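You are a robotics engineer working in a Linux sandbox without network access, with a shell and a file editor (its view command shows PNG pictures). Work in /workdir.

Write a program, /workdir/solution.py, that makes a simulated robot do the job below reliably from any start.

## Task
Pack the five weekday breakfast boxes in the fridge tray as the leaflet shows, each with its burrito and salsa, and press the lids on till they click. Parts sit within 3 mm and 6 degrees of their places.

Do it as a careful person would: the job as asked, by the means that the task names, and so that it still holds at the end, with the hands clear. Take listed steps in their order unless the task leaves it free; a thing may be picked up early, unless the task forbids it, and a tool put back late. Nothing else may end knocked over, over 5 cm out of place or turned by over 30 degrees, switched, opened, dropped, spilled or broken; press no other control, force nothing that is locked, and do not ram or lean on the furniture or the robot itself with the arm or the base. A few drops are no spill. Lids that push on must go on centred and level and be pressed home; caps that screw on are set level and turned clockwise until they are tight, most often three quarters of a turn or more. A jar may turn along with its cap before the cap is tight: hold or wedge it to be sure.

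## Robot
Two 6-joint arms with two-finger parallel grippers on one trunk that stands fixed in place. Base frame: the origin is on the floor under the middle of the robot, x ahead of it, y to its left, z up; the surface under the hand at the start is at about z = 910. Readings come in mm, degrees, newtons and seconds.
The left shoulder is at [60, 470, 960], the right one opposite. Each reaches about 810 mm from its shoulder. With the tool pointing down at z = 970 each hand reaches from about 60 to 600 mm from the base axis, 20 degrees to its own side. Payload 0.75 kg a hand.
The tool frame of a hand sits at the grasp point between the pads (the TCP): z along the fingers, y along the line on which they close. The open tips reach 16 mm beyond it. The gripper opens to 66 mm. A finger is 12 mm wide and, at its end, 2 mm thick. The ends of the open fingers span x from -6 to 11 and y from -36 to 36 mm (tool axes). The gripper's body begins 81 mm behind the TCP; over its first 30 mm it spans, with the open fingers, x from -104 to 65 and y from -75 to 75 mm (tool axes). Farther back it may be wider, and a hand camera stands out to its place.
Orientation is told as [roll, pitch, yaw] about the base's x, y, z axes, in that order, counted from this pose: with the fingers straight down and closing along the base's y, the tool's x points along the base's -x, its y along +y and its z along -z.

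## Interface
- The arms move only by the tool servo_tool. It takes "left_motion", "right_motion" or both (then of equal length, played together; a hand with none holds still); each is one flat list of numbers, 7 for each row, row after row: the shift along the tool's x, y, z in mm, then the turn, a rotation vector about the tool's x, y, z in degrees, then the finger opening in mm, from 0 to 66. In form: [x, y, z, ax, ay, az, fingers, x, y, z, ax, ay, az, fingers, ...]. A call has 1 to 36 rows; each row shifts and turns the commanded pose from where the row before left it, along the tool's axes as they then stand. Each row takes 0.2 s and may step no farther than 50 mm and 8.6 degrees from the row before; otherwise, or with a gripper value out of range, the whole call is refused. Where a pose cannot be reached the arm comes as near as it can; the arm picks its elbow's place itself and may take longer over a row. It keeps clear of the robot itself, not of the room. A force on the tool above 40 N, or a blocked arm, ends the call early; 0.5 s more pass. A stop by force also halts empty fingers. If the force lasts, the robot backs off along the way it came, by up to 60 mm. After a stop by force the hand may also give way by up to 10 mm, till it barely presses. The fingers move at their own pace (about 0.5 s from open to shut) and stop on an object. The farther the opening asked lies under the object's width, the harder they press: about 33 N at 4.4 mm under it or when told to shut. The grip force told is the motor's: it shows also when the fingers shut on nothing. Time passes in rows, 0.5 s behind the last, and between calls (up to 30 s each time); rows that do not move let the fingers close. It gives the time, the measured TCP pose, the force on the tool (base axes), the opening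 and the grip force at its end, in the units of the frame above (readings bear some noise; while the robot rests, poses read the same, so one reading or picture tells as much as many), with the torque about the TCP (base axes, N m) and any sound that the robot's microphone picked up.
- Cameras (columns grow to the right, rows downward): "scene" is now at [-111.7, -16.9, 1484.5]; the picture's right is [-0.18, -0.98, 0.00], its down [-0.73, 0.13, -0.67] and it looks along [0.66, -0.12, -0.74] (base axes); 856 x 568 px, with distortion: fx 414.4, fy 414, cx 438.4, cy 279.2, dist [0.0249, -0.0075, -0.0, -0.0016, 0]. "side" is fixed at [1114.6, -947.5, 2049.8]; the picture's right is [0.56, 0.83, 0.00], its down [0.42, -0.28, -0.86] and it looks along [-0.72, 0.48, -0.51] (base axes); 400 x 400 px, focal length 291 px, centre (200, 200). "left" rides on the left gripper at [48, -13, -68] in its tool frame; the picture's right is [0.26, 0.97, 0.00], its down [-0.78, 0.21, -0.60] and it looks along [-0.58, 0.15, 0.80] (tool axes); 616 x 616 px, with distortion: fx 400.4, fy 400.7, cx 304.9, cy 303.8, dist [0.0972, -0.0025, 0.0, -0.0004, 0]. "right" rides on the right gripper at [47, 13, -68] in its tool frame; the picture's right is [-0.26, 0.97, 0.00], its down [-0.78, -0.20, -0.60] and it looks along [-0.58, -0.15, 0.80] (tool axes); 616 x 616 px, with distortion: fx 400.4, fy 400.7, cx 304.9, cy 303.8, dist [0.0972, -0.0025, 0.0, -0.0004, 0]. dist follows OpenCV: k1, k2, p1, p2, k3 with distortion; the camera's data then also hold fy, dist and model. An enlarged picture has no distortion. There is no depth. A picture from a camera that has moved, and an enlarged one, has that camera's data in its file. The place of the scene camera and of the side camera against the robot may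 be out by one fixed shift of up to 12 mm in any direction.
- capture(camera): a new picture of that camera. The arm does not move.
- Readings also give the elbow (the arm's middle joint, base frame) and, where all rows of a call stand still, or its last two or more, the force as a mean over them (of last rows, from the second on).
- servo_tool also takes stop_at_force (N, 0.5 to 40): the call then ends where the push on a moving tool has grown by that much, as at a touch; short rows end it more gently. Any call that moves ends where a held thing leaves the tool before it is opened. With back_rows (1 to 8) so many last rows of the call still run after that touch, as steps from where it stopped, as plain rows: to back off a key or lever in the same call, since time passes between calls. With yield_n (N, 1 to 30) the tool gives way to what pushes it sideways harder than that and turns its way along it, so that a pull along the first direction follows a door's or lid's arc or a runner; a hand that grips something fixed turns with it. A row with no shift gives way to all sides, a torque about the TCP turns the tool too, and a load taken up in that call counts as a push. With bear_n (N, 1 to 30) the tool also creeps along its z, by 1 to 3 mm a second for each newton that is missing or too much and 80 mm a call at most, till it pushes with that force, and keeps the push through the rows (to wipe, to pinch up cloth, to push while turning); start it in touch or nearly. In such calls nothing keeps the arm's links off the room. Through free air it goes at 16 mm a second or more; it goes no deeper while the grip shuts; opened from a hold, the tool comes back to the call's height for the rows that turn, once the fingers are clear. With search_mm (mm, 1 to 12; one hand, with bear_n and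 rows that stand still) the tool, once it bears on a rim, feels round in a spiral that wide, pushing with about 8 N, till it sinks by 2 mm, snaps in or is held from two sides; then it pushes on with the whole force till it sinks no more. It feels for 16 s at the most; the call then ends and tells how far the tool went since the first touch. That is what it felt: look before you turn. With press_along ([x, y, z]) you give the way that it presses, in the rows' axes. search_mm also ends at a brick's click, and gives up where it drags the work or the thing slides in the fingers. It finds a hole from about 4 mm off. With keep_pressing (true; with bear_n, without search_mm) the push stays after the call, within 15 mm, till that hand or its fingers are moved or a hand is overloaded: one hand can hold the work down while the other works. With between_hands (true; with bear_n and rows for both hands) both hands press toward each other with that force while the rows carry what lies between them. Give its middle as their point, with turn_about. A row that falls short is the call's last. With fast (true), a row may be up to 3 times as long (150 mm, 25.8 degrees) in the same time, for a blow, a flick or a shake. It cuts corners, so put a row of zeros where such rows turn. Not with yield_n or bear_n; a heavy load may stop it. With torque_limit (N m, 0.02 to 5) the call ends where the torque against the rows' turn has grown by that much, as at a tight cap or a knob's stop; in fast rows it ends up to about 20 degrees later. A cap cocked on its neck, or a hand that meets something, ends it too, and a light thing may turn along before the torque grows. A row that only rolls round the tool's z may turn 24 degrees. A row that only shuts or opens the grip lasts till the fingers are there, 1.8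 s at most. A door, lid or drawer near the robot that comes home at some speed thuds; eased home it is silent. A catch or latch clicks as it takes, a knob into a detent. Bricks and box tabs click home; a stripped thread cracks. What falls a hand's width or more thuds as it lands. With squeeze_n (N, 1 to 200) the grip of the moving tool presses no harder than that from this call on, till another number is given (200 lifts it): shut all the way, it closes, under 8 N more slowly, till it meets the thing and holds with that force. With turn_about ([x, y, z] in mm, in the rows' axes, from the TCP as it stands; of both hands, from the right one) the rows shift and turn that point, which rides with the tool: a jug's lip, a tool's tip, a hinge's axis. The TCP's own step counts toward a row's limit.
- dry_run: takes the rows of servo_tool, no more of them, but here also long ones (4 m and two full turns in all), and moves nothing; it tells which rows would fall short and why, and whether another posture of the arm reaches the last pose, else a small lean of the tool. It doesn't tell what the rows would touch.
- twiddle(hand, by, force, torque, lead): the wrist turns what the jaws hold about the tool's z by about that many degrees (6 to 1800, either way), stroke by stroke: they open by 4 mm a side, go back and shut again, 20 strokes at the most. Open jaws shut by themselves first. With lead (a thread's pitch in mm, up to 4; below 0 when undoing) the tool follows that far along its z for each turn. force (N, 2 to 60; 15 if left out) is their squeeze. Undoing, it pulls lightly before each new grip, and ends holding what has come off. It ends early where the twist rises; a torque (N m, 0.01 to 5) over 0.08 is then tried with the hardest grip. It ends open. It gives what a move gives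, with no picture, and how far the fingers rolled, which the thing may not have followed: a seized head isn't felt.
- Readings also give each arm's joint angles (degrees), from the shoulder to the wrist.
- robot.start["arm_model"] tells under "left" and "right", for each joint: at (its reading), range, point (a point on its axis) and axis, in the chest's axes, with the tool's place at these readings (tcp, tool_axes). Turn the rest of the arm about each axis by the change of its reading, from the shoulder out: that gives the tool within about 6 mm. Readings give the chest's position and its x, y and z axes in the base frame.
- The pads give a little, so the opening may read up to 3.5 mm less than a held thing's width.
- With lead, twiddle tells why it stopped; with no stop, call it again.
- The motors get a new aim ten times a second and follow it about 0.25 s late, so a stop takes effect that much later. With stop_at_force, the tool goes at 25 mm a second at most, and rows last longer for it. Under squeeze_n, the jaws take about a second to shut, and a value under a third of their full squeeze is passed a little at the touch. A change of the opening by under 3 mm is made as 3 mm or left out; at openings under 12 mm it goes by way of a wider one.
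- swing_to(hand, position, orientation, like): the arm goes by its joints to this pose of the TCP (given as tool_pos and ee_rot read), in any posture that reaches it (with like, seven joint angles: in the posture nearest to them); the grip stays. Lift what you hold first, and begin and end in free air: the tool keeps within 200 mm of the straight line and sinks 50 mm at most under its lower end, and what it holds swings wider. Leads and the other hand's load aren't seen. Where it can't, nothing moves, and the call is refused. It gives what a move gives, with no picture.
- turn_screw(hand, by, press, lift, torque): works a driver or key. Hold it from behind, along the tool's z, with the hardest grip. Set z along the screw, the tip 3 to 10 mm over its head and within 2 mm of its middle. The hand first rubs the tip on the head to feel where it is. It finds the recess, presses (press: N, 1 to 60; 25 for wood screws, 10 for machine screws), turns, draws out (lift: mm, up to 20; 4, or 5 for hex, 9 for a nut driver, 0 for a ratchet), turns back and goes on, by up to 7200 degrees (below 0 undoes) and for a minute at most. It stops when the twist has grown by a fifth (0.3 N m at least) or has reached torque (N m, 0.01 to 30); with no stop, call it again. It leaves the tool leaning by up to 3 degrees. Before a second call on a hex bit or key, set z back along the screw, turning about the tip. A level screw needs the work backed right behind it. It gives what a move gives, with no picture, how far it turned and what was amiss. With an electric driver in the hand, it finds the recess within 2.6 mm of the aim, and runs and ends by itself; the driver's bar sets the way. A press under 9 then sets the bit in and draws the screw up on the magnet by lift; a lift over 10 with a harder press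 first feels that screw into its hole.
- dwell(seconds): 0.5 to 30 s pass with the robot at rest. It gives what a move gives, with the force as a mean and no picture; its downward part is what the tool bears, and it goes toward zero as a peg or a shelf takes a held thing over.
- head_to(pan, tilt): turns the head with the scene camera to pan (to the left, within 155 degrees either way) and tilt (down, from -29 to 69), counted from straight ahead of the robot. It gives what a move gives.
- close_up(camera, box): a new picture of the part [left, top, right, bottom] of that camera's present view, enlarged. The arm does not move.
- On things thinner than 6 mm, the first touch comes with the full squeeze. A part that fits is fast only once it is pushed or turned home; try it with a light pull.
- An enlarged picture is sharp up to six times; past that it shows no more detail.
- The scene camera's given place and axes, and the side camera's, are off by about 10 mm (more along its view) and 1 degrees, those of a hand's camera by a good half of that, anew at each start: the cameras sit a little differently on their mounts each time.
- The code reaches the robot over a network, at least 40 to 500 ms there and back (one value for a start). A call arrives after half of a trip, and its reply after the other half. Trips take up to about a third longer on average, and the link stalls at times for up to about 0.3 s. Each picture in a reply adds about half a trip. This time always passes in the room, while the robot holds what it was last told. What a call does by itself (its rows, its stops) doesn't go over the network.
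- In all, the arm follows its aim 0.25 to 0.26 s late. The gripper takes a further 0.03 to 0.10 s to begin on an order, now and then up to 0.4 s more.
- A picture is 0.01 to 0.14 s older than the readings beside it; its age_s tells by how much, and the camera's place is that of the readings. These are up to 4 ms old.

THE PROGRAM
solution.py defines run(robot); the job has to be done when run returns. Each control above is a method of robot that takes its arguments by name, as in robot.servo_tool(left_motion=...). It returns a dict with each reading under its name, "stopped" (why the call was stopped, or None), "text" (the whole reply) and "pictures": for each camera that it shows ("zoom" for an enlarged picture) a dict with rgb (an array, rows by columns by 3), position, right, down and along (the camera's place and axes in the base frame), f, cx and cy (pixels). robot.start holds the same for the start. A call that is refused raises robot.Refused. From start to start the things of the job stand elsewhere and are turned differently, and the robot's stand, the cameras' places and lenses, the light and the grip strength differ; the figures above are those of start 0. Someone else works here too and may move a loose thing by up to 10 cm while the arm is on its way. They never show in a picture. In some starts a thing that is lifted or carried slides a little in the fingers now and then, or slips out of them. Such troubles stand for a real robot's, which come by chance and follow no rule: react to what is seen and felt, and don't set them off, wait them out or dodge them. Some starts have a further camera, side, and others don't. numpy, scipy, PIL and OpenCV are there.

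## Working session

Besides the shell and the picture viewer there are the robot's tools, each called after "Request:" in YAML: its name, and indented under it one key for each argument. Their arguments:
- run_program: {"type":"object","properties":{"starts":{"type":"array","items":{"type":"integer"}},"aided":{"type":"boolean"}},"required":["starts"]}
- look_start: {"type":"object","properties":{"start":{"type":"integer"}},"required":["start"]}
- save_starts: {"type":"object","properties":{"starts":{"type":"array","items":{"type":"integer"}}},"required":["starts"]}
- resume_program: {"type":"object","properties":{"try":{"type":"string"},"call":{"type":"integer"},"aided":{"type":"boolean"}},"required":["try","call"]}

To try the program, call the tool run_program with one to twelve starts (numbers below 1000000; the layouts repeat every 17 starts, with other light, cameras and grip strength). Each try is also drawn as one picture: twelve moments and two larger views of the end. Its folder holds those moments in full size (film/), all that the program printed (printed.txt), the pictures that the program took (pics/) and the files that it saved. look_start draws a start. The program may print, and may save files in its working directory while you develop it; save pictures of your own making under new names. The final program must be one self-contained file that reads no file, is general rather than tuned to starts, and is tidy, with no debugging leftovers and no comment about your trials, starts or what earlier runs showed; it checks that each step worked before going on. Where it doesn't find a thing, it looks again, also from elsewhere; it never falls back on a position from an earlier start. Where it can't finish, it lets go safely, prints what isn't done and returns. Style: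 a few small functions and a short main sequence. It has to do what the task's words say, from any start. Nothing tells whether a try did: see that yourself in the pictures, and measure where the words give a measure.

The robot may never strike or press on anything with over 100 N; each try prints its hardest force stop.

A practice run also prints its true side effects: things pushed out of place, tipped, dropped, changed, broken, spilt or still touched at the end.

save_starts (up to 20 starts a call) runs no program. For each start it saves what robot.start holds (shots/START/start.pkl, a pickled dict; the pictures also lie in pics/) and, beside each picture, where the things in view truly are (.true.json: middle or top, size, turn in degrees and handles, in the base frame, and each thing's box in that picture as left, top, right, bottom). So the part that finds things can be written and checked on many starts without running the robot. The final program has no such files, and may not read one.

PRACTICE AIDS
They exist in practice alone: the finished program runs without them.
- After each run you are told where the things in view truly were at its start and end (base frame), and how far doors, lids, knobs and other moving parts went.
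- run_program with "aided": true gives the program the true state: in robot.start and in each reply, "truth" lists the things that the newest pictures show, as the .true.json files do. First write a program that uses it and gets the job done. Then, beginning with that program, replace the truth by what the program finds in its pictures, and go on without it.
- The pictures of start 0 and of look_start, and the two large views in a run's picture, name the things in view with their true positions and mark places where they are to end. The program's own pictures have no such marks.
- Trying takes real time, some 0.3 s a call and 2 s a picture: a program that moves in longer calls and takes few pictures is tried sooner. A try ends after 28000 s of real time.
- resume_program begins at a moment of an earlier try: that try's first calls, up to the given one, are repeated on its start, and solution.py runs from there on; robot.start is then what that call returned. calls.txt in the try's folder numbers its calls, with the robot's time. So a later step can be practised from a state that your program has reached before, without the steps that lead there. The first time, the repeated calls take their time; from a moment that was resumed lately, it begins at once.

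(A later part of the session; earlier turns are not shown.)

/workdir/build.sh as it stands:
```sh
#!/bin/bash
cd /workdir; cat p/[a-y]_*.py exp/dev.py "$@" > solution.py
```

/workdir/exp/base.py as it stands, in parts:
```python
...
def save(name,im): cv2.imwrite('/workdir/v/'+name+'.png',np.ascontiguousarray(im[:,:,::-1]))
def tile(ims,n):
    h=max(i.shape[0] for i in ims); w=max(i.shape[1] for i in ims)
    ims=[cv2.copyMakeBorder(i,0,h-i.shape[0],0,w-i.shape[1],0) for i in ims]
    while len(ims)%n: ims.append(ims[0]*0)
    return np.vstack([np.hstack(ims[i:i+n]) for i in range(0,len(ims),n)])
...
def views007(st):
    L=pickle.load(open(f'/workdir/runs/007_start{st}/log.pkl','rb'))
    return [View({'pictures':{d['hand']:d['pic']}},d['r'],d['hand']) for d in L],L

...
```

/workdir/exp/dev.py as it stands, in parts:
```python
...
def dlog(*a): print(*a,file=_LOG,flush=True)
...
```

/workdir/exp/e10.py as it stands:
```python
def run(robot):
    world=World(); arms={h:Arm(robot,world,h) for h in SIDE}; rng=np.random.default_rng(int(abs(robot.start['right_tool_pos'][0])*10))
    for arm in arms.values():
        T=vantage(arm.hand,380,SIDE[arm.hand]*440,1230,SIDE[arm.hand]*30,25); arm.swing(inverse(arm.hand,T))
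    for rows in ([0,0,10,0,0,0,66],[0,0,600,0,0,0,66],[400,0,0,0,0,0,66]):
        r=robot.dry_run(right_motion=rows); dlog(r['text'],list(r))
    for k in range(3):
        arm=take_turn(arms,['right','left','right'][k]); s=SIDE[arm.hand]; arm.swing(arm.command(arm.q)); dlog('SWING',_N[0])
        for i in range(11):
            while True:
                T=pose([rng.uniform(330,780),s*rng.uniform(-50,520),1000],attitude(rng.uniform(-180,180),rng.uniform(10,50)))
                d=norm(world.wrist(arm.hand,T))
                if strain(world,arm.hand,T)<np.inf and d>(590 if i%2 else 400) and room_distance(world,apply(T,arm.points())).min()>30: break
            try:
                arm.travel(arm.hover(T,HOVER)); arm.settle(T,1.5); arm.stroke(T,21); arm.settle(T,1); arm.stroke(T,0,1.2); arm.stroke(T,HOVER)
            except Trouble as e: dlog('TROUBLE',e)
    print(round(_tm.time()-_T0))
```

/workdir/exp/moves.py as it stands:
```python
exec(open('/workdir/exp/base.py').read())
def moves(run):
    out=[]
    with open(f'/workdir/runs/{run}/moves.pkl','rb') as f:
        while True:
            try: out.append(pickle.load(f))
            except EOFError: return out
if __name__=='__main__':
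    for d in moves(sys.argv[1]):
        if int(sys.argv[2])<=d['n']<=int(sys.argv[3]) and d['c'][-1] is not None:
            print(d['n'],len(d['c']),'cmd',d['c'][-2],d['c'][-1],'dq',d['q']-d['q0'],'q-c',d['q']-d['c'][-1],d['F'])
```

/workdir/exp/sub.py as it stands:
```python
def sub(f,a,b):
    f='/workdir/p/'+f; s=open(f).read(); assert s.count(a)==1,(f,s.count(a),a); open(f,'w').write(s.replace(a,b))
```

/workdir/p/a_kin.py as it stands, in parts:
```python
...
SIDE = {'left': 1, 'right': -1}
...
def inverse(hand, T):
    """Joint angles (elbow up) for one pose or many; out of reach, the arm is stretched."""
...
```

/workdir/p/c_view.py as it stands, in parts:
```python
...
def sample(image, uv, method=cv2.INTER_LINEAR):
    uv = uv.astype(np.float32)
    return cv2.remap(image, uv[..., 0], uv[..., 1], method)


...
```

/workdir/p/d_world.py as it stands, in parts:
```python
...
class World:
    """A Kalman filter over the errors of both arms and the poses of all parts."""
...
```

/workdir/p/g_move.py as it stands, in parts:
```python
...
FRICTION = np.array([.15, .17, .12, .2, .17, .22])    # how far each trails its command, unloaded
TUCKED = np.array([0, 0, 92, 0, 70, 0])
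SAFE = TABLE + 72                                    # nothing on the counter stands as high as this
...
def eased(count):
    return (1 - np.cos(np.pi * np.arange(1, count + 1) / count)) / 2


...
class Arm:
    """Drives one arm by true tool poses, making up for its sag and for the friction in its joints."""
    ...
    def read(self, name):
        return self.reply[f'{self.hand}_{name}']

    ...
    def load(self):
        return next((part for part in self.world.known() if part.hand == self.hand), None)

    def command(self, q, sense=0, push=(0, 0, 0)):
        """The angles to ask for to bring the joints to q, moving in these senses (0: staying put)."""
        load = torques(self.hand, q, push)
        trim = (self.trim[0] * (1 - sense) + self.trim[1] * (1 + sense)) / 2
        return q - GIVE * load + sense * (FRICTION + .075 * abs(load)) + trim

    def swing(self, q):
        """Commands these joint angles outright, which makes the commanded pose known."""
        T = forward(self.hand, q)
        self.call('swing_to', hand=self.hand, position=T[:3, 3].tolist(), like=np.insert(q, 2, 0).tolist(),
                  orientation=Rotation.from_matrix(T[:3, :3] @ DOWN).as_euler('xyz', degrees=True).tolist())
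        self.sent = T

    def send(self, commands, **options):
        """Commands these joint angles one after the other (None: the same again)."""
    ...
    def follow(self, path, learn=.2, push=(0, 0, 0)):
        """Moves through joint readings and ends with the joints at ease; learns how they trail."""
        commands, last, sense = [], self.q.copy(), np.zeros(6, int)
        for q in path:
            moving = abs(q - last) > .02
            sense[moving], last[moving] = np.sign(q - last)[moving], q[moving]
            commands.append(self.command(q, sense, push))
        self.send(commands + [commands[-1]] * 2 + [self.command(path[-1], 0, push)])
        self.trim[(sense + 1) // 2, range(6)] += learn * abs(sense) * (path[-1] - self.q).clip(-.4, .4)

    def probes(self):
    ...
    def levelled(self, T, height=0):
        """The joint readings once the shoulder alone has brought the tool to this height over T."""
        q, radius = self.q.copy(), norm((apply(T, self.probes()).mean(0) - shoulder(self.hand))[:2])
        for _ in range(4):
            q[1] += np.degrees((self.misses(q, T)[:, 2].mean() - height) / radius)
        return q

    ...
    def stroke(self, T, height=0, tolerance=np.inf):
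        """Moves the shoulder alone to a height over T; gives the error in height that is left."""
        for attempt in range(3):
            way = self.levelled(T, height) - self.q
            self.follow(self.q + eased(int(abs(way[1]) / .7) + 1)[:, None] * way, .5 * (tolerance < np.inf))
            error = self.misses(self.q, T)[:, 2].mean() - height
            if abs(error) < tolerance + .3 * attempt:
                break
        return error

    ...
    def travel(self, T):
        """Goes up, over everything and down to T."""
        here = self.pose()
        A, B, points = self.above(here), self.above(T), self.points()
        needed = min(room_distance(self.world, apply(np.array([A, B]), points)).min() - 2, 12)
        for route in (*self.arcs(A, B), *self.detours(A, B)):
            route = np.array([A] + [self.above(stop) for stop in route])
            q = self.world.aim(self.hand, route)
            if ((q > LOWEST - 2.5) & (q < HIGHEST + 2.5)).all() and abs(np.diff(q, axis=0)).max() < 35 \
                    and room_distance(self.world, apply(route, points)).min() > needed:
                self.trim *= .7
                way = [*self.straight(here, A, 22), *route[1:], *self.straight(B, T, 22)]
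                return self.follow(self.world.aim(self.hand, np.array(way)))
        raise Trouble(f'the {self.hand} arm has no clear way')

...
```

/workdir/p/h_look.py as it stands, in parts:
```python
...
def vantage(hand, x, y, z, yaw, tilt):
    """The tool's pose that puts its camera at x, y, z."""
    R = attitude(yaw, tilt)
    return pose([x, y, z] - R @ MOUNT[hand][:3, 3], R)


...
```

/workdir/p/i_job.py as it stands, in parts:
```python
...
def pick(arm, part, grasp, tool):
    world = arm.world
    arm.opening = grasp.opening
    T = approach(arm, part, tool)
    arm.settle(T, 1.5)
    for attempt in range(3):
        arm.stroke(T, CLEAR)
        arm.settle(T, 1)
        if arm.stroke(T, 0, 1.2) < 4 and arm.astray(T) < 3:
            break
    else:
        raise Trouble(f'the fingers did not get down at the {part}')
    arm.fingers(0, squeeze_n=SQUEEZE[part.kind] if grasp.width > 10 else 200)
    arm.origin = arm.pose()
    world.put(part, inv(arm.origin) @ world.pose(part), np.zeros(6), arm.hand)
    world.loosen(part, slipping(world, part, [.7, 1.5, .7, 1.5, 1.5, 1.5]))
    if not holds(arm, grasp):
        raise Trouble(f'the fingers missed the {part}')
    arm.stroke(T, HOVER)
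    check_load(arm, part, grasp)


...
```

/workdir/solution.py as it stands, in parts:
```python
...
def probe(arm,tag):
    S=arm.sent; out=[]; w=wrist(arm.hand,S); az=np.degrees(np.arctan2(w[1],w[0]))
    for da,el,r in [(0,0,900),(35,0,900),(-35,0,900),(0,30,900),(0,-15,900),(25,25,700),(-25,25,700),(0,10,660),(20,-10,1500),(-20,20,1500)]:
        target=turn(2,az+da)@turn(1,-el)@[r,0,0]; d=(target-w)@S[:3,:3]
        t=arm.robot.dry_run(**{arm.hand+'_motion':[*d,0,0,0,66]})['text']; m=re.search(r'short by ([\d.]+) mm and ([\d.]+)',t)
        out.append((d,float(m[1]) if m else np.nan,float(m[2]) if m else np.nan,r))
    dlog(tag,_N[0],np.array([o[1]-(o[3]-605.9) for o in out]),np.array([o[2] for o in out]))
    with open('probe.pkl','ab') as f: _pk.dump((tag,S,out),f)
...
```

```bash
cd /workdir && cat > exp/e11.py <<'E'
def run(robot):
    world=World(); arm=Arm(robot,world,'right')
    T=vantage(arm.hand,380,SIDE[arm.hand]*440,1230,SIDE[arm.hand]*30,25); arm.swing(inverse(arm.hand,T))
    Q=[np.array(q,float) for q in ([14,40,29,5,95,152],[14,40,29,5,95,0],[14,40,29,5,95,-152])]
    def test(q,tag):
        out=[]
        for k in range(4):
            c=arm.command(q+[0,k%2,0,0,0,0]); arm.send([c]*2); out.append(arm.q-q-[0,k%2,0,0,0,0])
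        dlog(tag,q[5],np.array(out)[:,2],np.array(out)[:,4],np.array(out)[:,1])
    for k in range(7):
        for q in Q[::1 if k%2==0 else -1]:
            arm.trim*=0
            if k in (4,6): arm.swing(arm.command(q)); test(q,'swing')
            else: arm.follow(arm.q+eased(30)[:,None]*(q-arm.q),0); test(q,'rows ')
        if k<4:
            q=np.array([50,0,80,40,60,arm.q[5]*.5]); arm.follow(arm.q+eased(20)[:,None]*(q-arm.q),0)
E
./build.sh exp/e11.py
```

```text
(no output)
```

Request:
run_program:
  starts: [4]
  aided: true

```text
start 4: the program ran to its end; ended at 245 s after 111 calls; force stops 0; side effects: none; picture: runs/025_start4/film.png
truly, at the start (base frame, mm): fridge tray middle [546.0, -74.0, 918.0], turned -90.0 degrees; breakfast box middle [423.0, 277.0, 926.0], turned 176.0 degrees; red-taped burrito middle [352.0, 153.0, 931.0], turned -88.0 degrees; salsa cup middle [321.0, -211.0, 930.0], turned -90.0 degrees; breakfast box middle [641.0, 298.0, 926.0], turned 176.0 degrees; green-taped burrito middle [339.0, -153.0, 931.0], turned -90.0 degrees; salsa cup middle [402.0, -214.0, 930.0], turned -90.0 degrees; breakfast box middle [783.0, 203.0, 926.0], turned 82.0 degrees; red-taped burrito middle [349.0, -6.0, 931.0], turned -87.0 degrees; salsa cup middle [401.0, -279.0, 930.0], turned -157.0 degrees; breakfast box middle [329.0, 309.0, 926.0], turned 174.0 degrees; green-taped burrito middle [349.0, 64.0, 931.0], turned -98.0 degrees; salsa cup middle [323.0, -319.0, 930.0], turned -121.0 degrees; breakfast box middle [524.0, 285.0, 926.0], turned -5.0 degrees; red-taped burrito middle [372.0, -75.0, 931.0], turned -90.0 degrees; salsa cup middle [403.0, -354.0, 930.0], turned -78.0 degrees
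truly, at the end (base frame, mm): fridge tray middle [546.0, -74.0, 918.0], turned -90.0 degrees; breakfast box middle [423.0, 277.0, 926.0], turned 176.0 degrees; red-taped burrito middle [352.0, 153.0, 931.0], turned -88.0 degrees; salsa cup middle [321.0, -211.0, 930.0], turned -90.0 degrees; breakfast box middle [641.0, 298.0, 926.0], turned 176.0 degrees; green-taped burrito middle [339.0, -153.0, 931.0], turned -90.0 degrees; salsa cup middle [402.0, -214.0, 930.0], turned -90.0 degrees; breakfast box middle [783.0, 203.0, 926.0], turned 82.0 degrees; red-taped burrito middle [349.0, -6.0, 931.0], turned -87.0 degrees; salsa cup middle [401.0, -279.0, 930.0], turned -157.0 degrees; breakfast box middle [329.0, 309.0, 926.0], turned 174.0 degrees; green-taped burrito middle [349.0, 64.0, 931.0], turned -98.0 degrees; salsa cup middle [323.0, -319.0, 930.0], turned -121.0 degrees; breakfast box middle [524.0, 285.0, 926.0], turned -5.0 degrees; red-taped burrito middle [372.0, -75.0, 931.0], turned -90.0 degrees; salsa cup middle [403.0, -354.0, 930.0], turned -78.0 degrees
```

```bash
cd /workdir && cat runs/025_start4/log.txt | cut -c1-200
```

```text
rows  152.0 [-1.1 -0.8 -0.8 -1. ] [0.4 0.2 0.2 0.2] [ 1.2  0.3  1.  -0.1]
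rows  0.0 [-0.1  0.4 -0.1  0.4] [-0.2 -0.3  0.2 -0.2] [-0.1 -0.9 -0.1 -0.9]
rows  -152.0 [ 0.2 -0.6 -1.1  0.2] [-0.2  0.3  0.5 -0.2] [-0.3 -0.4  1.2  0.2]
rows  -152.0 [0.2 0.7 0.6 0.9] [ 0.2 -0.2 -0.1 -0.3] [ 0.1 -0.9  0.1 -0.9]
rows  0.0 [ 1.4  0.9 -1.2  0.1] [-0.8 -0.2  1.   0.1] [-0.8 -1.3 -0.2 -0.8]
rows  152.0 [0.4 1.1 0.9 0.9] [-0.1 -0.6 -0.2 -0.5] [-0.8 -1.2 -0.4 -1.1]
rows  152.0 [-0.8  1.8  1.7  1.8] [ 0.7 -0.9 -0.8 -1. ] [ 0.7 -0.6 -0.3 -1.3]
rows  0.0 [-0.2  0.4  0.7  1.1] [ 0.5 -0.3 -0.3 -0.5] [ 0.5 -0.5  0.2 -1. ]
rows  -152.0 [-1.   0.3  0.2  2.4] [ 0.8 -0.2  0.2 -1.3] [ 0.4 -0.5  0.5 -0.6]
rows  -152.0 [-1.1 -0.1 -0.1  0.1] [ 0.5 -0.  -0.1 -0.2] [ 0.6 -0.3  0.7 -0.3]
rows  0.0 [-0.1 -0.3 -1.1 -0.1] [0.2 0.2 0.7 0.3] [-0.8 -0.4  0.6 -0.4]
rows  152.0 [-0.1  0.6 -0.9  1.1] [ 0.4 -0.3  0.8 -0.4] [-0.8 -1.3 -0.2 -1. ]
swing 152.0 [ 0.2  1.4 -1.4 -0.4] [-0.  -0.9  0.9  0.2] [-0.8 -1.4  0.2 -0.7]
swing 0.0 [0.4 0.7 1.6 1.8] [-0.1 -0.4 -1.  -1.2] [ 0.2 -0.6 -0.1 -1.1]
swing -152.0 [ 0.1  0.4  0.4 -0.6] [-0.1 -0.1 -0.1  0.4] [-0.2 -1.   0.2 -0.5]
rows  -152.0 [-2.1 -0.4 -0.9 -0.8] [1.1 0.3 0.4 0.2] [ 0.3 -0.4  0.6 -0.3]
rows  0.0 [-2.3 -0.9 -1.8 -1.2] [1.2 0.4 1.  0.7] [ 0.5 -0.3  0.6 -0.1]
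rows  152.0 [-1.3 -1.7 -3.6 -3.4] [0.5 1.  1.9 1.6] [0.5 0.2 1.5 0.9]
swing 152.0 [-0.6 -0.2  0.4  1.4] [ 0.3  0.  -0.2 -0.8] [ 0.8 -0.3  0.4 -0.8]
swing 0.0 [-0.3  0.1 -0.4 -0.1] [ 0.3 -0.3  0.2  0. ] [-0.1 -0.8 -0.  -0.5]
swing -152.0 [-0.2  1.3  0.2  0.5] [ 0.  -0.8 -0.  -0.2] [ 0.6 -0.3  0.5 -0.6]
```

```bash
cd /workdir && cat > exp/stat.py <<'E'
import sys,re,glob,numpy as np
np.set_printoptions(precision=1,suppress=True,linewidth=200)
R=[]
for run in sys.argv[1:]:
  for f in glob.glob(f'/workdir/runs/{run}_*/log.txt'):
    n=0
    for l in open(f):
        m=re.search(r'settle \d+ \S+ n (\d+) d=(\d+)',l)
        if m: d=int(m[2]); n+=int(m[1])
        m=re.search(r'stroke \d+ (\S+) (\S+) n (\d+) \[(.*?)\]',l)
        if m and float(m[1])<9:
            v=np.array(m[4].split(),float); R.append((d,abs(float(m[2])),max(np.hypot(*v[:2]),np.hypot(*v[3:5])),n+int(m[3]))); n=0
R=np.array(R)
for lo,hi in ((0,560),(560,590),(590,597),(597,610)):
    S=R[(R[:,0]>=lo)&(R[:,0]<hi)]
    if len(S): print(lo,len(S),'z',np.percentile(S[:,1],[50,90,100]),'lat',np.percentile(S[:,2],[50,90,100]),'calls %.1f'%S[:,3].mean())
E
python3 exp/stat.py 023; python3 exp/stat.py 017; cat > /tmp/e.py <<'E'
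exec(open('/workdir/exp/sub.py').read())
sub('g_move.py','''        self.trim[(sense + 1) // 2, range(6)] += learn * abs(sense) * (path[-1] - self.q).clip(-.4, .4)
''','''        share = np.where(sense, learn * np.array([1 - sense / 3, 1 + sense / 3]) * .75, .8)
        self.trim += share * (path[-1] - self.q).clip(-MOST, MOST)
''')
sub('g_move.py','''TUCKED =''','''MOST = np.array([.3, .5, 2, .4, 1, .5])               # the largest miss that is put down to such lag
TUCKED =''')
sub('g_move.py','''                self.trim *= .7
''','''                self.trim *= .5
''')
sub('g_move.py','''        for attempt in range(3):
            way = self.levelled(T, height) - self.q
''','''        for attempt in range(4):
            way = self.levelled(T, height) - self.q
''')
E
python3 /tmp/e.py; sed -i '/dry_run/d; /for rows in/d' exp/e10.py; ./build.sh exp/e10.py
```

```text
0 32 z [0.4 1.  1.4] lat [1.  1.7 2.2] calls 2.2
560 2 z [0.7 0.8 0.8] lat [1.2 1.2 1.2] calls 2.5
590 20 z [0.6 2.5 4.3] lat [1.2 2.9 8.8] calls 3.5
597 12 z [1.3 3.5 6.2] lat [2.  4.7 7.2] calls 3.4
0 67 z [1.  1.6 2.8] lat [1.2 2.5 4.3] calls 3.8
560 30 z [1.  3.  5.2] lat [1.  2.8 8.3] calls 4.6
590 3 z [1. 1. 1.] lat [1.7 2.4 2.6] calls 5.0
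597 1 z [0.6 0.6 0.6] lat [3.9 3.9 3.9] calls 8.0
```

Request:
run_program:
  starts: [4,19]
  aided: true

```text
start 4: the program ran to its end; ended at 637 s after 234 calls; force stops 0; side effects: none; picture: runs/026_start4/film.png
truly, at the start (base frame, mm): fridge tray middle [546.0, -74.0, 918.0], turned -90.0 degrees; breakfast box middle [423.0, 277.0, 926.0], turned 176.0 degrees; red-taped burrito middle [352.0, 153.0, 931.0], turned -88.0 degrees; salsa cup middle [321.0, -211.0, 930.0], turned -90.0 degrees; breakfast box middle [641.0, 298.0, 926.0], turned 176.0 degrees; green-taped burrito middle [339.0, -153.0, 931.0], turned -90.0 degrees; salsa cup middle [402.0, -214.0, 930.0], turned -90.0 degrees; breakfast box middle [783.0, 203.0, 926.0], turned 82.0 degrees; red-taped burrito middle [349.0, -6.0, 931.0], turned -87.0 degrees; salsa cup middle [401.0, -279.0, 930.0], turned -157.0 degrees; breakfast box middle [329.0, 309.0, 926.0], turned 174.0 degrees; green-taped burrito middle [349.0, 64.0, 931.0], turned -98.0 degrees; salsa cup middle [323.0, -319.0, 930.0], turned -121.0 degrees; breakfast box middle [524.0, 285.0, 926.0], turned -5.0 degrees; red-taped burrito middle [372.0, -75.0, 931.0], turned -90.0 degrees; salsa cup middle [403.0, -354.0, 930.0], turned -78.0 degrees
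truly, at the end (base frame, mm): fridge tray middle [546.0, -74.0, 918.0], turned -90.0 degrees; breakfast box middle [423.0, 277.0, 926.0], turned 176.0 degrees; red-taped burrito middle [352.0, 153.0, 931.0], turned -88.0 degrees; salsa cup middle [321.0, -211.0, 930.0], turned -90.0 degrees; breakfast box middle [641.0, 298.0, 926.0], turned 176.0 degrees; green-taped burrito middle [339.0, -153.0, 931.0], turned -90.0 degrees; salsa cup middle [402.0, -214.0, 930.0], turned -90.0 degrees; breakfast box middle [783.0, 203.0, 926.0], turned 82.0 degrees; red-taped burrito middle [349.0, -6.0, 931.0], turned -87.0 degrees; salsa cup middle [401.0, -279.0, 930.0], turned -157.0 degrees; breakfast box middle [329.0, 309.0, 926.0], turned 174.0 degrees; green-taped burrito middle [349.0, 64.0, 931.0], turned -98.0 degrees; salsa cup middle [323.0, -319.0, 930.0], turned -121.0 degrees; breakfast box middle [524.0, 285.0, 926.0], turned -5.0 degrees; red-taped burrito middle [372.0, -75.0, 931.0], turned -90.0 degrees; salsa cup middle [403.0, -354.0, 930.0], turned -78.0 degrees
540

start 19: the program ran to its end; ended at 624 s after 204 calls; force stops 0; side effects: none; picture: runs/026_start19/film.png
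truly, at the start (base frame, mm): fridge tray middle [548.0, -85.0, 918.0], turned -89.0 degrees; breakfast box middle [421.0, 309.0, 926.0], turned -174.0 degrees; red-taped burrito middle [354.0, 160.0, 931.0], turned -95.0 degrees; salsa cup middle [328.0, -209.0, 930.0], turned -80.0 degrees; breakfast box middle [632.0, 254.0, 926.0], turned 167.0 degrees; green-taped burrito middle [359.0, -137.0, 931.0], turned -79.0 degrees; salsa cup middle [399.0, -208.0, 930.0], turned -88.0 degrees; breakfast box middle [784.0, 241.0, 926.0], turned -58.0 degrees; red-taped burrito middle [367.0, 6.0, 931.0], turned -95.0 degrees; salsa cup middle [402.0, -342.0, 930.0], turned -81.0 degrees; breakfast box middle [317.0, 350.0, 926.0], turned -169.0 degrees; green-taped burrito middle [349.0, 74.0, 931.0], turned -97.0 degrees; salsa cup middle [311.0, -346.0, 930.0], turned -92.0 degrees; breakfast box middle [516.0, 279.0, 926.0], turned -177.0 degrees; red-taped burrito middle [346.0, -66.0, 931.0], turned -90.0 degrees; salsa cup middle [306.0, -277.0, 930.0], turned -168.0 degrees
truly, at the end (base frame, mm): fridge tray middle [548.0, -85.0, 918.0], turned -89.0 degrees; breakfast box middle [421.0, 309.0, 926.0], turned -174.0 degrees; red-taped burrito middle [354.0, 160.0, 931.0], turned -95.0 degrees; salsa cup middle [328.0, -209.0, 930.0], turned -80.0 degrees; breakfast box middle [632.0, 254.0, 926.0], turned 167.0 degrees; green-taped burrito middle [359.0, -137.0, 931.0], turned -79.0 degrees; breakfast box middle [784.0, 241.0, 926.0], turned -58.0 degrees; red-taped burrito middle [367.0, 6.0, 931.0], turned -95.0 degrees; salsa cup middle [402.0, -342.0, 930.0], turned -81.0 degrees; breakfast box middle [317.0, 350.0, 926.0], turned -169.0 degrees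; green-taped burrito middle [349.0, 74.0, 931.0], turned -97.0 degrees; salsa cup middle [311.0, -346.0, 930.0], turned -92.0 degrees; breakfast box middle [516.0, 279.0, 926.0], turned -177.0 degrees; red-taped burrito middle [346.0, -66.0, 931.0], turned -90.0 degrees; salsa cup middle [306.0, -277.0, 930.0], turned -168.0 degrees; box lid middle [345.0, -476.0, 924.0], turned -8.0 degrees
533
```

```bash
cd /workdir && python3 exp/stat.py 026; grep -E "TROUBLE|!" runs/026_start*/log.txt | cut -c1-200
```

```text
0 32 z [0.6 1.2 1.6] lat [0.9 1.2 2. ] calls 2.4
560 2 z [1.  1.2 1.2] lat [0.5 0.6 0.6] calls 3.0
590 20 z [0.7 1.7 3.6] lat [1.  1.3 1.6] calls 3.5
597 12 z [ 0.6  2.6 10.1] lat [0.8 1.2 1.3] calls 3.4
```

```bash
cd /workdir && grep -B2 -E "stroke [0-9]+ 0 -?([2-9]|1[0-9])\." runs/026_start*/log.txt | cut -c1-160; n=$(grep -hE "stroke [0-9]+ 0 -?1[0-9]\." runs/026_start4/log.txt | awk '{print $2}'); python3 exp/moves.py 026_start4 $((n-9)) $n | cut -c1-260
```

```text
runs/026_start19/log.txt-   settle 67 0.8 n 0 d=596
runs/026_start19/log.txt-   settle 69 0.9 n 1 d=596
runs/026_start19/log.txt:   stroke 73 0 3.6 n 4 [ 0.2 -0.8  0.  -0.  -1.2  0.1] F [-8.2, 5.4, -3.7]
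--
runs/026_start4/log.txt-   settle 12 1.0 n 1 d=592
runs/026_start4/log.txt-   settle 13 0.7 n 0 d=592
runs/026_start4/log.txt:   stroke 17 0 -2.4 n 4 [-1.2  0.3 -0.  -1.2  0.4 -0.2] F [-3.0, -3.0, -1.9]
--
runs/026_start4/log.txt-   settle 125 0.3 n 1 d=601
runs/026_start4/log.txt-   settle 128 0.5 n 2 d=601
runs/026_start4/log.txt:   stroke 132 0 -2.8 n 4 [-0.8 -0.1 -0.  -0.8 -0.  -0.2] F [-2.7, -0.5, -1.9]
--
runs/026_start4/log.txt-   settle 162 1.2 n 0 d=600
runs/026_start4/log.txt-   settle 163 0.7 n 0 d=600
runs/026_start4/log.txt:   stroke 167 0 -10.1 n 4 [ 1.  -0.5 -0.   1.  -0.4  0.3] F [-5.0, -4.4, -1.9]
158 8 cmd [36.66 27.77 58.82 18.   98.2  68.29] [36.66 26.98 58.82 18.   98.2  68.29] dq [ 0.    2.96 -0.14 -0.03  0.25 -0.09] q-c [-0.04  1.38  0.03 -0.04  0.36  0.14] [2.5, 2.1, 0.5]
159 4 cmd [36.66 27.09 58.79 18.41 97.91 67.59] [36.66 27.09 58.79 18.18 98.06 67.82] dq [-0.01 -0.01  0.2   0.24 -0.27 -0.49] q-c [-0.05  1.27  0.26  0.03  0.23  0.12] [2.5, 1.2, -0.4]
160 7 cmd [36.66 30.3  58.84 18.21 98.03 67.8 ] [36.66 29.5  58.84 18.21 98.03 67.8 ] dq [ 0.07  2.19  0.2  -0.05 -0.44 -0.12] q-c [ 0.02  1.05  0.41 -0.06 -0.18  0.02] [3.3, 2.5, 0.5]
161 11 cmd [36.68 23.26 58.87 18.2  97.91 67.77] [36.68 24.05 58.87 18.2  97.91 67.77] dq [-0.06 -5.16 -0.31  0.02  0.24  0.13] q-c [-0.05  1.33  0.07 -0.02  0.18  0.18] [-4.4, -3.5, -2.6]
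162 19 cmd [ 38.49  48.06  26.27  24.95  67.16 140.81] [ 38.34  47.09  26.73  25.19  67.35 140.59] dq [  1.67  23.58 -31.03   6.79 -31.18  72.4 ] q-c [-0.04  1.88  1.18 -0.22 -0.45 -0.25] [-1.2, -0.4, -3.2]
163 5 cmd [ 38.32  49.58  27.48  25.07  66.79 140.32] [ 38.32  48.63  27.48  25.07  66.79 140.32] dq [ 0.    1.88 -1.36  0.01  0.87  0.05] q-c [-0.02  2.22 -0.93 -0.09  0.98  0.08] [9.4, 6.2, 1.3]
164 6 cmd [ 38.32  52.    27.21  25.07  66.98 140.33] [ 38.32  51.04  27.21  25.07  66.98 140.33] dq [ 0.    2.05  0.76 -0.09 -0.73  0.11] q-c [-0.02  1.86  0.11 -0.18  0.07  0.18] [8.8, 7.5, 2.1]
165 4 cmd [ 38.32  49.67  27.36  25.05  66.83 140.35] [ 38.32  50.6   27.36  25.05  66.83 140.35] dq [ 0.   -0.43 -1.46 -0.01  0.71  0.32] q-c [-0.02  1.87 -1.51 -0.17  0.93  0.48] [4.4, 3.1, 2.4]
166 4 cmd [ 38.32  52.25  27.07  25.05  66.97 140.41] [ 38.32  51.29  27.07  25.05  66.97 140.41] dq [-0.01  1.63 -0.85 -0.09  0.48  0.17] q-c [-0.03  2.8  -2.07 -0.26  1.27  0.58] [-5.3, -4.6, -2.7]
167 4 cmd [ 38.32  50.63  26.9   25.03  67.07 140.45] [ 38.32  51.52  26.9   25.03  67.07 140.45] dq [ 0.01 -1.04  2.45  0.13 -1.08 -0.7 ] q-c [-0.02  1.53  0.55 -0.11  0.09 -0.16] [-5.0, -4.4, -1.9]
```

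```bash
cd /workdir && cat > /tmp/e.py <<'E'
exec(open('/workdir/exp/sub.py').read())
sub('g_move.py','tolerance + .3 * attempt','tolerance + .6 * attempt')
sub('i_job.py','if arm.stroke(T, 0, 1.2) < 4 and','if abs(arm.stroke(T, 0, 1.2)) < 4 and')
E
python3 /tmp/e.py; ./build.sh exp/e9.py
```

```text
(no output)
```

Request:
run_program:
  starts: [4]
  aided: true

```text
start 4: the program ran to its end; ended at 239 s after 85 calls; force stops 0; side effects: none; picture: runs/027_start4/film.png
truly, at the start (base frame, mm): fridge tray middle [546.0, -74.0, 918.0], turned -90.0 degrees; breakfast box middle [423.0, 277.0, 926.0], turned 176.0 degrees; red-taped burrito middle [352.0, 153.0, 931.0], turned -88.0 degrees; salsa cup middle [321.0, -211.0, 930.0], turned -90.0 degrees; breakfast box middle [641.0, 298.0, 926.0], turned 176.0 degrees; green-taped burrito middle [339.0, -153.0, 931.0], turned -90.0 degrees; salsa cup middle [402.0, -214.0, 930.0], turned -90.0 degrees; breakfast box middle [783.0, 203.0, 926.0], turned 82.0 degrees; red-taped burrito middle [349.0, -6.0, 931.0], turned -87.0 degrees; salsa cup middle [401.0, -279.0, 930.0], turned -157.0 degrees; breakfast box middle [329.0, 309.0, 926.0], turned 174.0 degrees; green-taped burrito middle [349.0, 64.0, 931.0], turned -98.0 degrees; salsa cup middle [323.0, -319.0, 930.0], turned -121.0 degrees; breakfast box middle [524.0, 285.0, 926.0], turned -5.0 degrees; red-taped burrito middle [372.0, -75.0, 931.0], turned -90.0 degrees; salsa cup middle [403.0, -354.0, 930.0], turned -78.0 degrees
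truly, at the end (base frame, mm): fridge tray middle [547.0, -73.0, 918.0], turned -90.0 degrees; breakfast box middle [423.0, 277.0, 926.0], turned 176.0 degrees; red-taped burrito middle [352.0, 153.0, 931.0], turned -88.0 degrees; salsa cup middle [321.0, -211.0, 930.0], turned -90.0 degrees; breakfast box middle [641.0, 298.0, 926.0], turned 176.0 degrees; green-taped burrito middle [339.0, -153.0, 931.0], turned -90.0 degrees; salsa cup middle [402.0, -214.0, 930.0], turned -90.0 degrees; breakfast box middle [783.0, 203.0, 926.0], turned 82.0 degrees; red-taped burrito middle [349.0, -6.0, 931.0], turned -87.0 degrees; salsa cup middle [401.0, -279.0, 930.0], turned -157.0 degrees; breakfast box middle [329.0, 309.0, 926.0], turned 174.0 degrees; green-taped burrito middle [349.0, 64.0, 931.0], turned -98.0 degrees; salsa cup middle [323.0, -319.0, 930.0], turned -121.0 degrees; breakfast box middle [524.0, 285.0, 926.0], turned -5.0 degrees; red-taped burrito middle [372.0, -75.0, 931.0], turned -90.0 degrees; salsa cup middle [403.0, -354.0, 930.0], turned -78.0 degrees
308
```

```bash
cd /workdir && grep -vE "^  (grey|red|green|blue|orange|yellow|clear) " runs/027_start4/log.txt | cut -c1-200 | tail -n +10
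```

```text
  look 22 r t=74 clid:1.00/32 clid:1.00/96 clid:1.00/86
PICK 22 clear lid (649,-444,910,100) R45/41
  look 25 r t=89 clid:1.00/70
   settle 26 0.6 n 1 d=600
   settle 28 0.9 n 1 d=600
   stroke 32 0 2.3 n 4 [-2.2  0.4  0.  -2.3  0.7 -0.2] F [10.3, 2.5, 1.2]
   fingers 33 0 -> 54.2 14.0 1.7s
  look 35 r t=106 clid:0.98/45 held [ 1.3  1.6  0.7  0.2 -0.1 -0.5] op 54.2
   ~ 38 tra[547, -73, 918][1, 1, 0]
   stroke 38 1 1.2 n 1 [-2.2 -2.5  0.5 -2.2 -2.5 -0.5] F [4.1, 0.7, -0.2]
   fingers 39 64 -> 64.4 0.0 1.3s
PICK 41 clear lid (545,-414,910,88) R-30/28
  look 43 r t=131 clid:1.00/65
   settle 44 0.9 n 1 d=512
   settle 45 0.4 n 0 d=512
   stroke 48 0 -1.4 n 3 [ 0.2 -0.8 -0.   0.2 -0.9  0.1] F [1.5, -0.4, -1.2]
   fingers 49 0 -> 54.9 12.5 1.5s
  look 51 r t=145 clid:0.81/42 held [-0.4  0.1 -0.2  0.2 -0.4  0.2] op 54.9
   stroke 53 1 1.4 n 1 [-3.5  0.7 -0.3 -2.2  0.6  0.3] F [-1.0, -0.7, -0.8]
   fingers 54 64 -> 64.0 0.1 1.3s
INSPECT 56 [ 784.8 -417.7]
  look 58 r t=164 clid:1.00/69
SNAP 58
RUB pad reach 526.2442728250464 q [  4.6  40.1  71.2   3.    8.9 -89.2] clear 5.33499158680786
   settle 60 0.5 n 0 d=526
   stroke 61 4 18.4 n 1 [ 2.3  0.8  0.   2.6  0.8 -0.2] F [-2.2, 0.2, 4.5]
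  borne [ 2.7  1.5 22.4  2.2 -0.2 -0.3] [-0.1, -0.7, 4.2]
  pulled [-11.1   0.8   1.8   1.   -0.3  -0.2] [3.6, -1.1, 1.8]
INSPECT 66 [ 784.6 -417.2]
  look 68 r t=199  +clear lid
  MOVED pad 2.7705942857788273 -0.9636885117374305 (787,-417,910,118)
RUB hook55 reach 605.8615416937971 q [   4.4   67.4   13.9    3.4   42.7 -179.6] clear -8.599051412428537
TROUBLE the right arm has no clear way
RUB hook-55 reach 606.5783744942262 q [ 4.4 68.2 12.4  3.3 42.5  0.4] clear -8.730872209668291
   settle 72 1.7 n 2 d=607
   stroke 73 4 1.9 n 1 [-1.9  1.4  0.  -2.   1.4  0.1] F [-0.4, 0.0, -0.7]
  borne [ 0.3  2.6  4.8 -0.4 -0.8 -0.2] [-7.0, -0.9, 1.8]
  pulled [-24.4   2.8   2.4  -1.1  -2.5  -0.7] [8.3, 1.3, 5.1]
INSPECT 78 [ 787.3 -416.5]
  look 81 r t=239  +clear lid
  MOVED hook-55 -25.085494257259004 1.5680553370308274 (762,-418,910,119)
RUB flat reach 607.7712096293517 q [   4.5   64.3   12.4    3.3   61.3 -179.6] clear -7.581906952201194
TROUBLE the right arm has no clear way
RUB open reach 598.0616123284731 q [   4.5   55.4   30.1    3.4   52.6 -179.7] clear -6.620358370959281
TROUBLE the right arm has no clear way
```

```bash
cd /workdir && ls shots | sort -n | tr '\n' ' '; cat > /tmp/a.py <<'E'
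exec(open('exp/base.py').read())
ims=[]
for st in range(17):
    got=None
    for s in (st,st+17,st+34,st+51,st+68):
        try: d=pickle.load(open(f'shots/{s}/start.pkl','rb'))
        except Exception: continue
        p=d['pictures']['scene']
        if p['position'][0]<-300 or p['position'][0]>100: continue
        got=(s,p); 
        X,Y=np.meshgrid(np.arange(900,250,-1.6),np.arange(-220,-660,-1.6),indexing='ij')
        P=np.stack([X,Y,0*X+930],-1)-p['position']; c=P@np.array([p['right'],p['down'],p['along']]).T
        x,y=c[...,0]/c[...,2],c[...,1]/c[...,2]; r=x*x+y*y; k=p.get('dist',[0]*5); f=1+k[0]*r+k[1]*r*r
        uv=np.stack([p['f']*x*f+p['cx'],p.get('fy',p['f'])*y*f+p['cy']],-1)
        im=sample(p['rgb'],uv,cv2.INTER_CUBIC).astype(np.float32); g=im.mean(2,keepdims=True); im=(g+(im-g)*2.5).clip(0,255).astype(np.uint8).copy()
        for R in (600,700,750): cv2.circle(im,(int(250/1.6),int(840/1.6)),int(R/1.6),(255,255,0),1)
        cv2.putText(im,str(s),(3,18),0,.6,(255,0,0),2); break
    if got: ims.append(im)
save('a',tile(ims,6))
E
python3 /tmp/a.py
```

```text
0 1 2 3 4 5 6 7 8 9 10 11 12 13 14 15 16 17 18 19 20 21 22 23 24 25 26 27 28 29 30 31 32 33 45 62 79 
```

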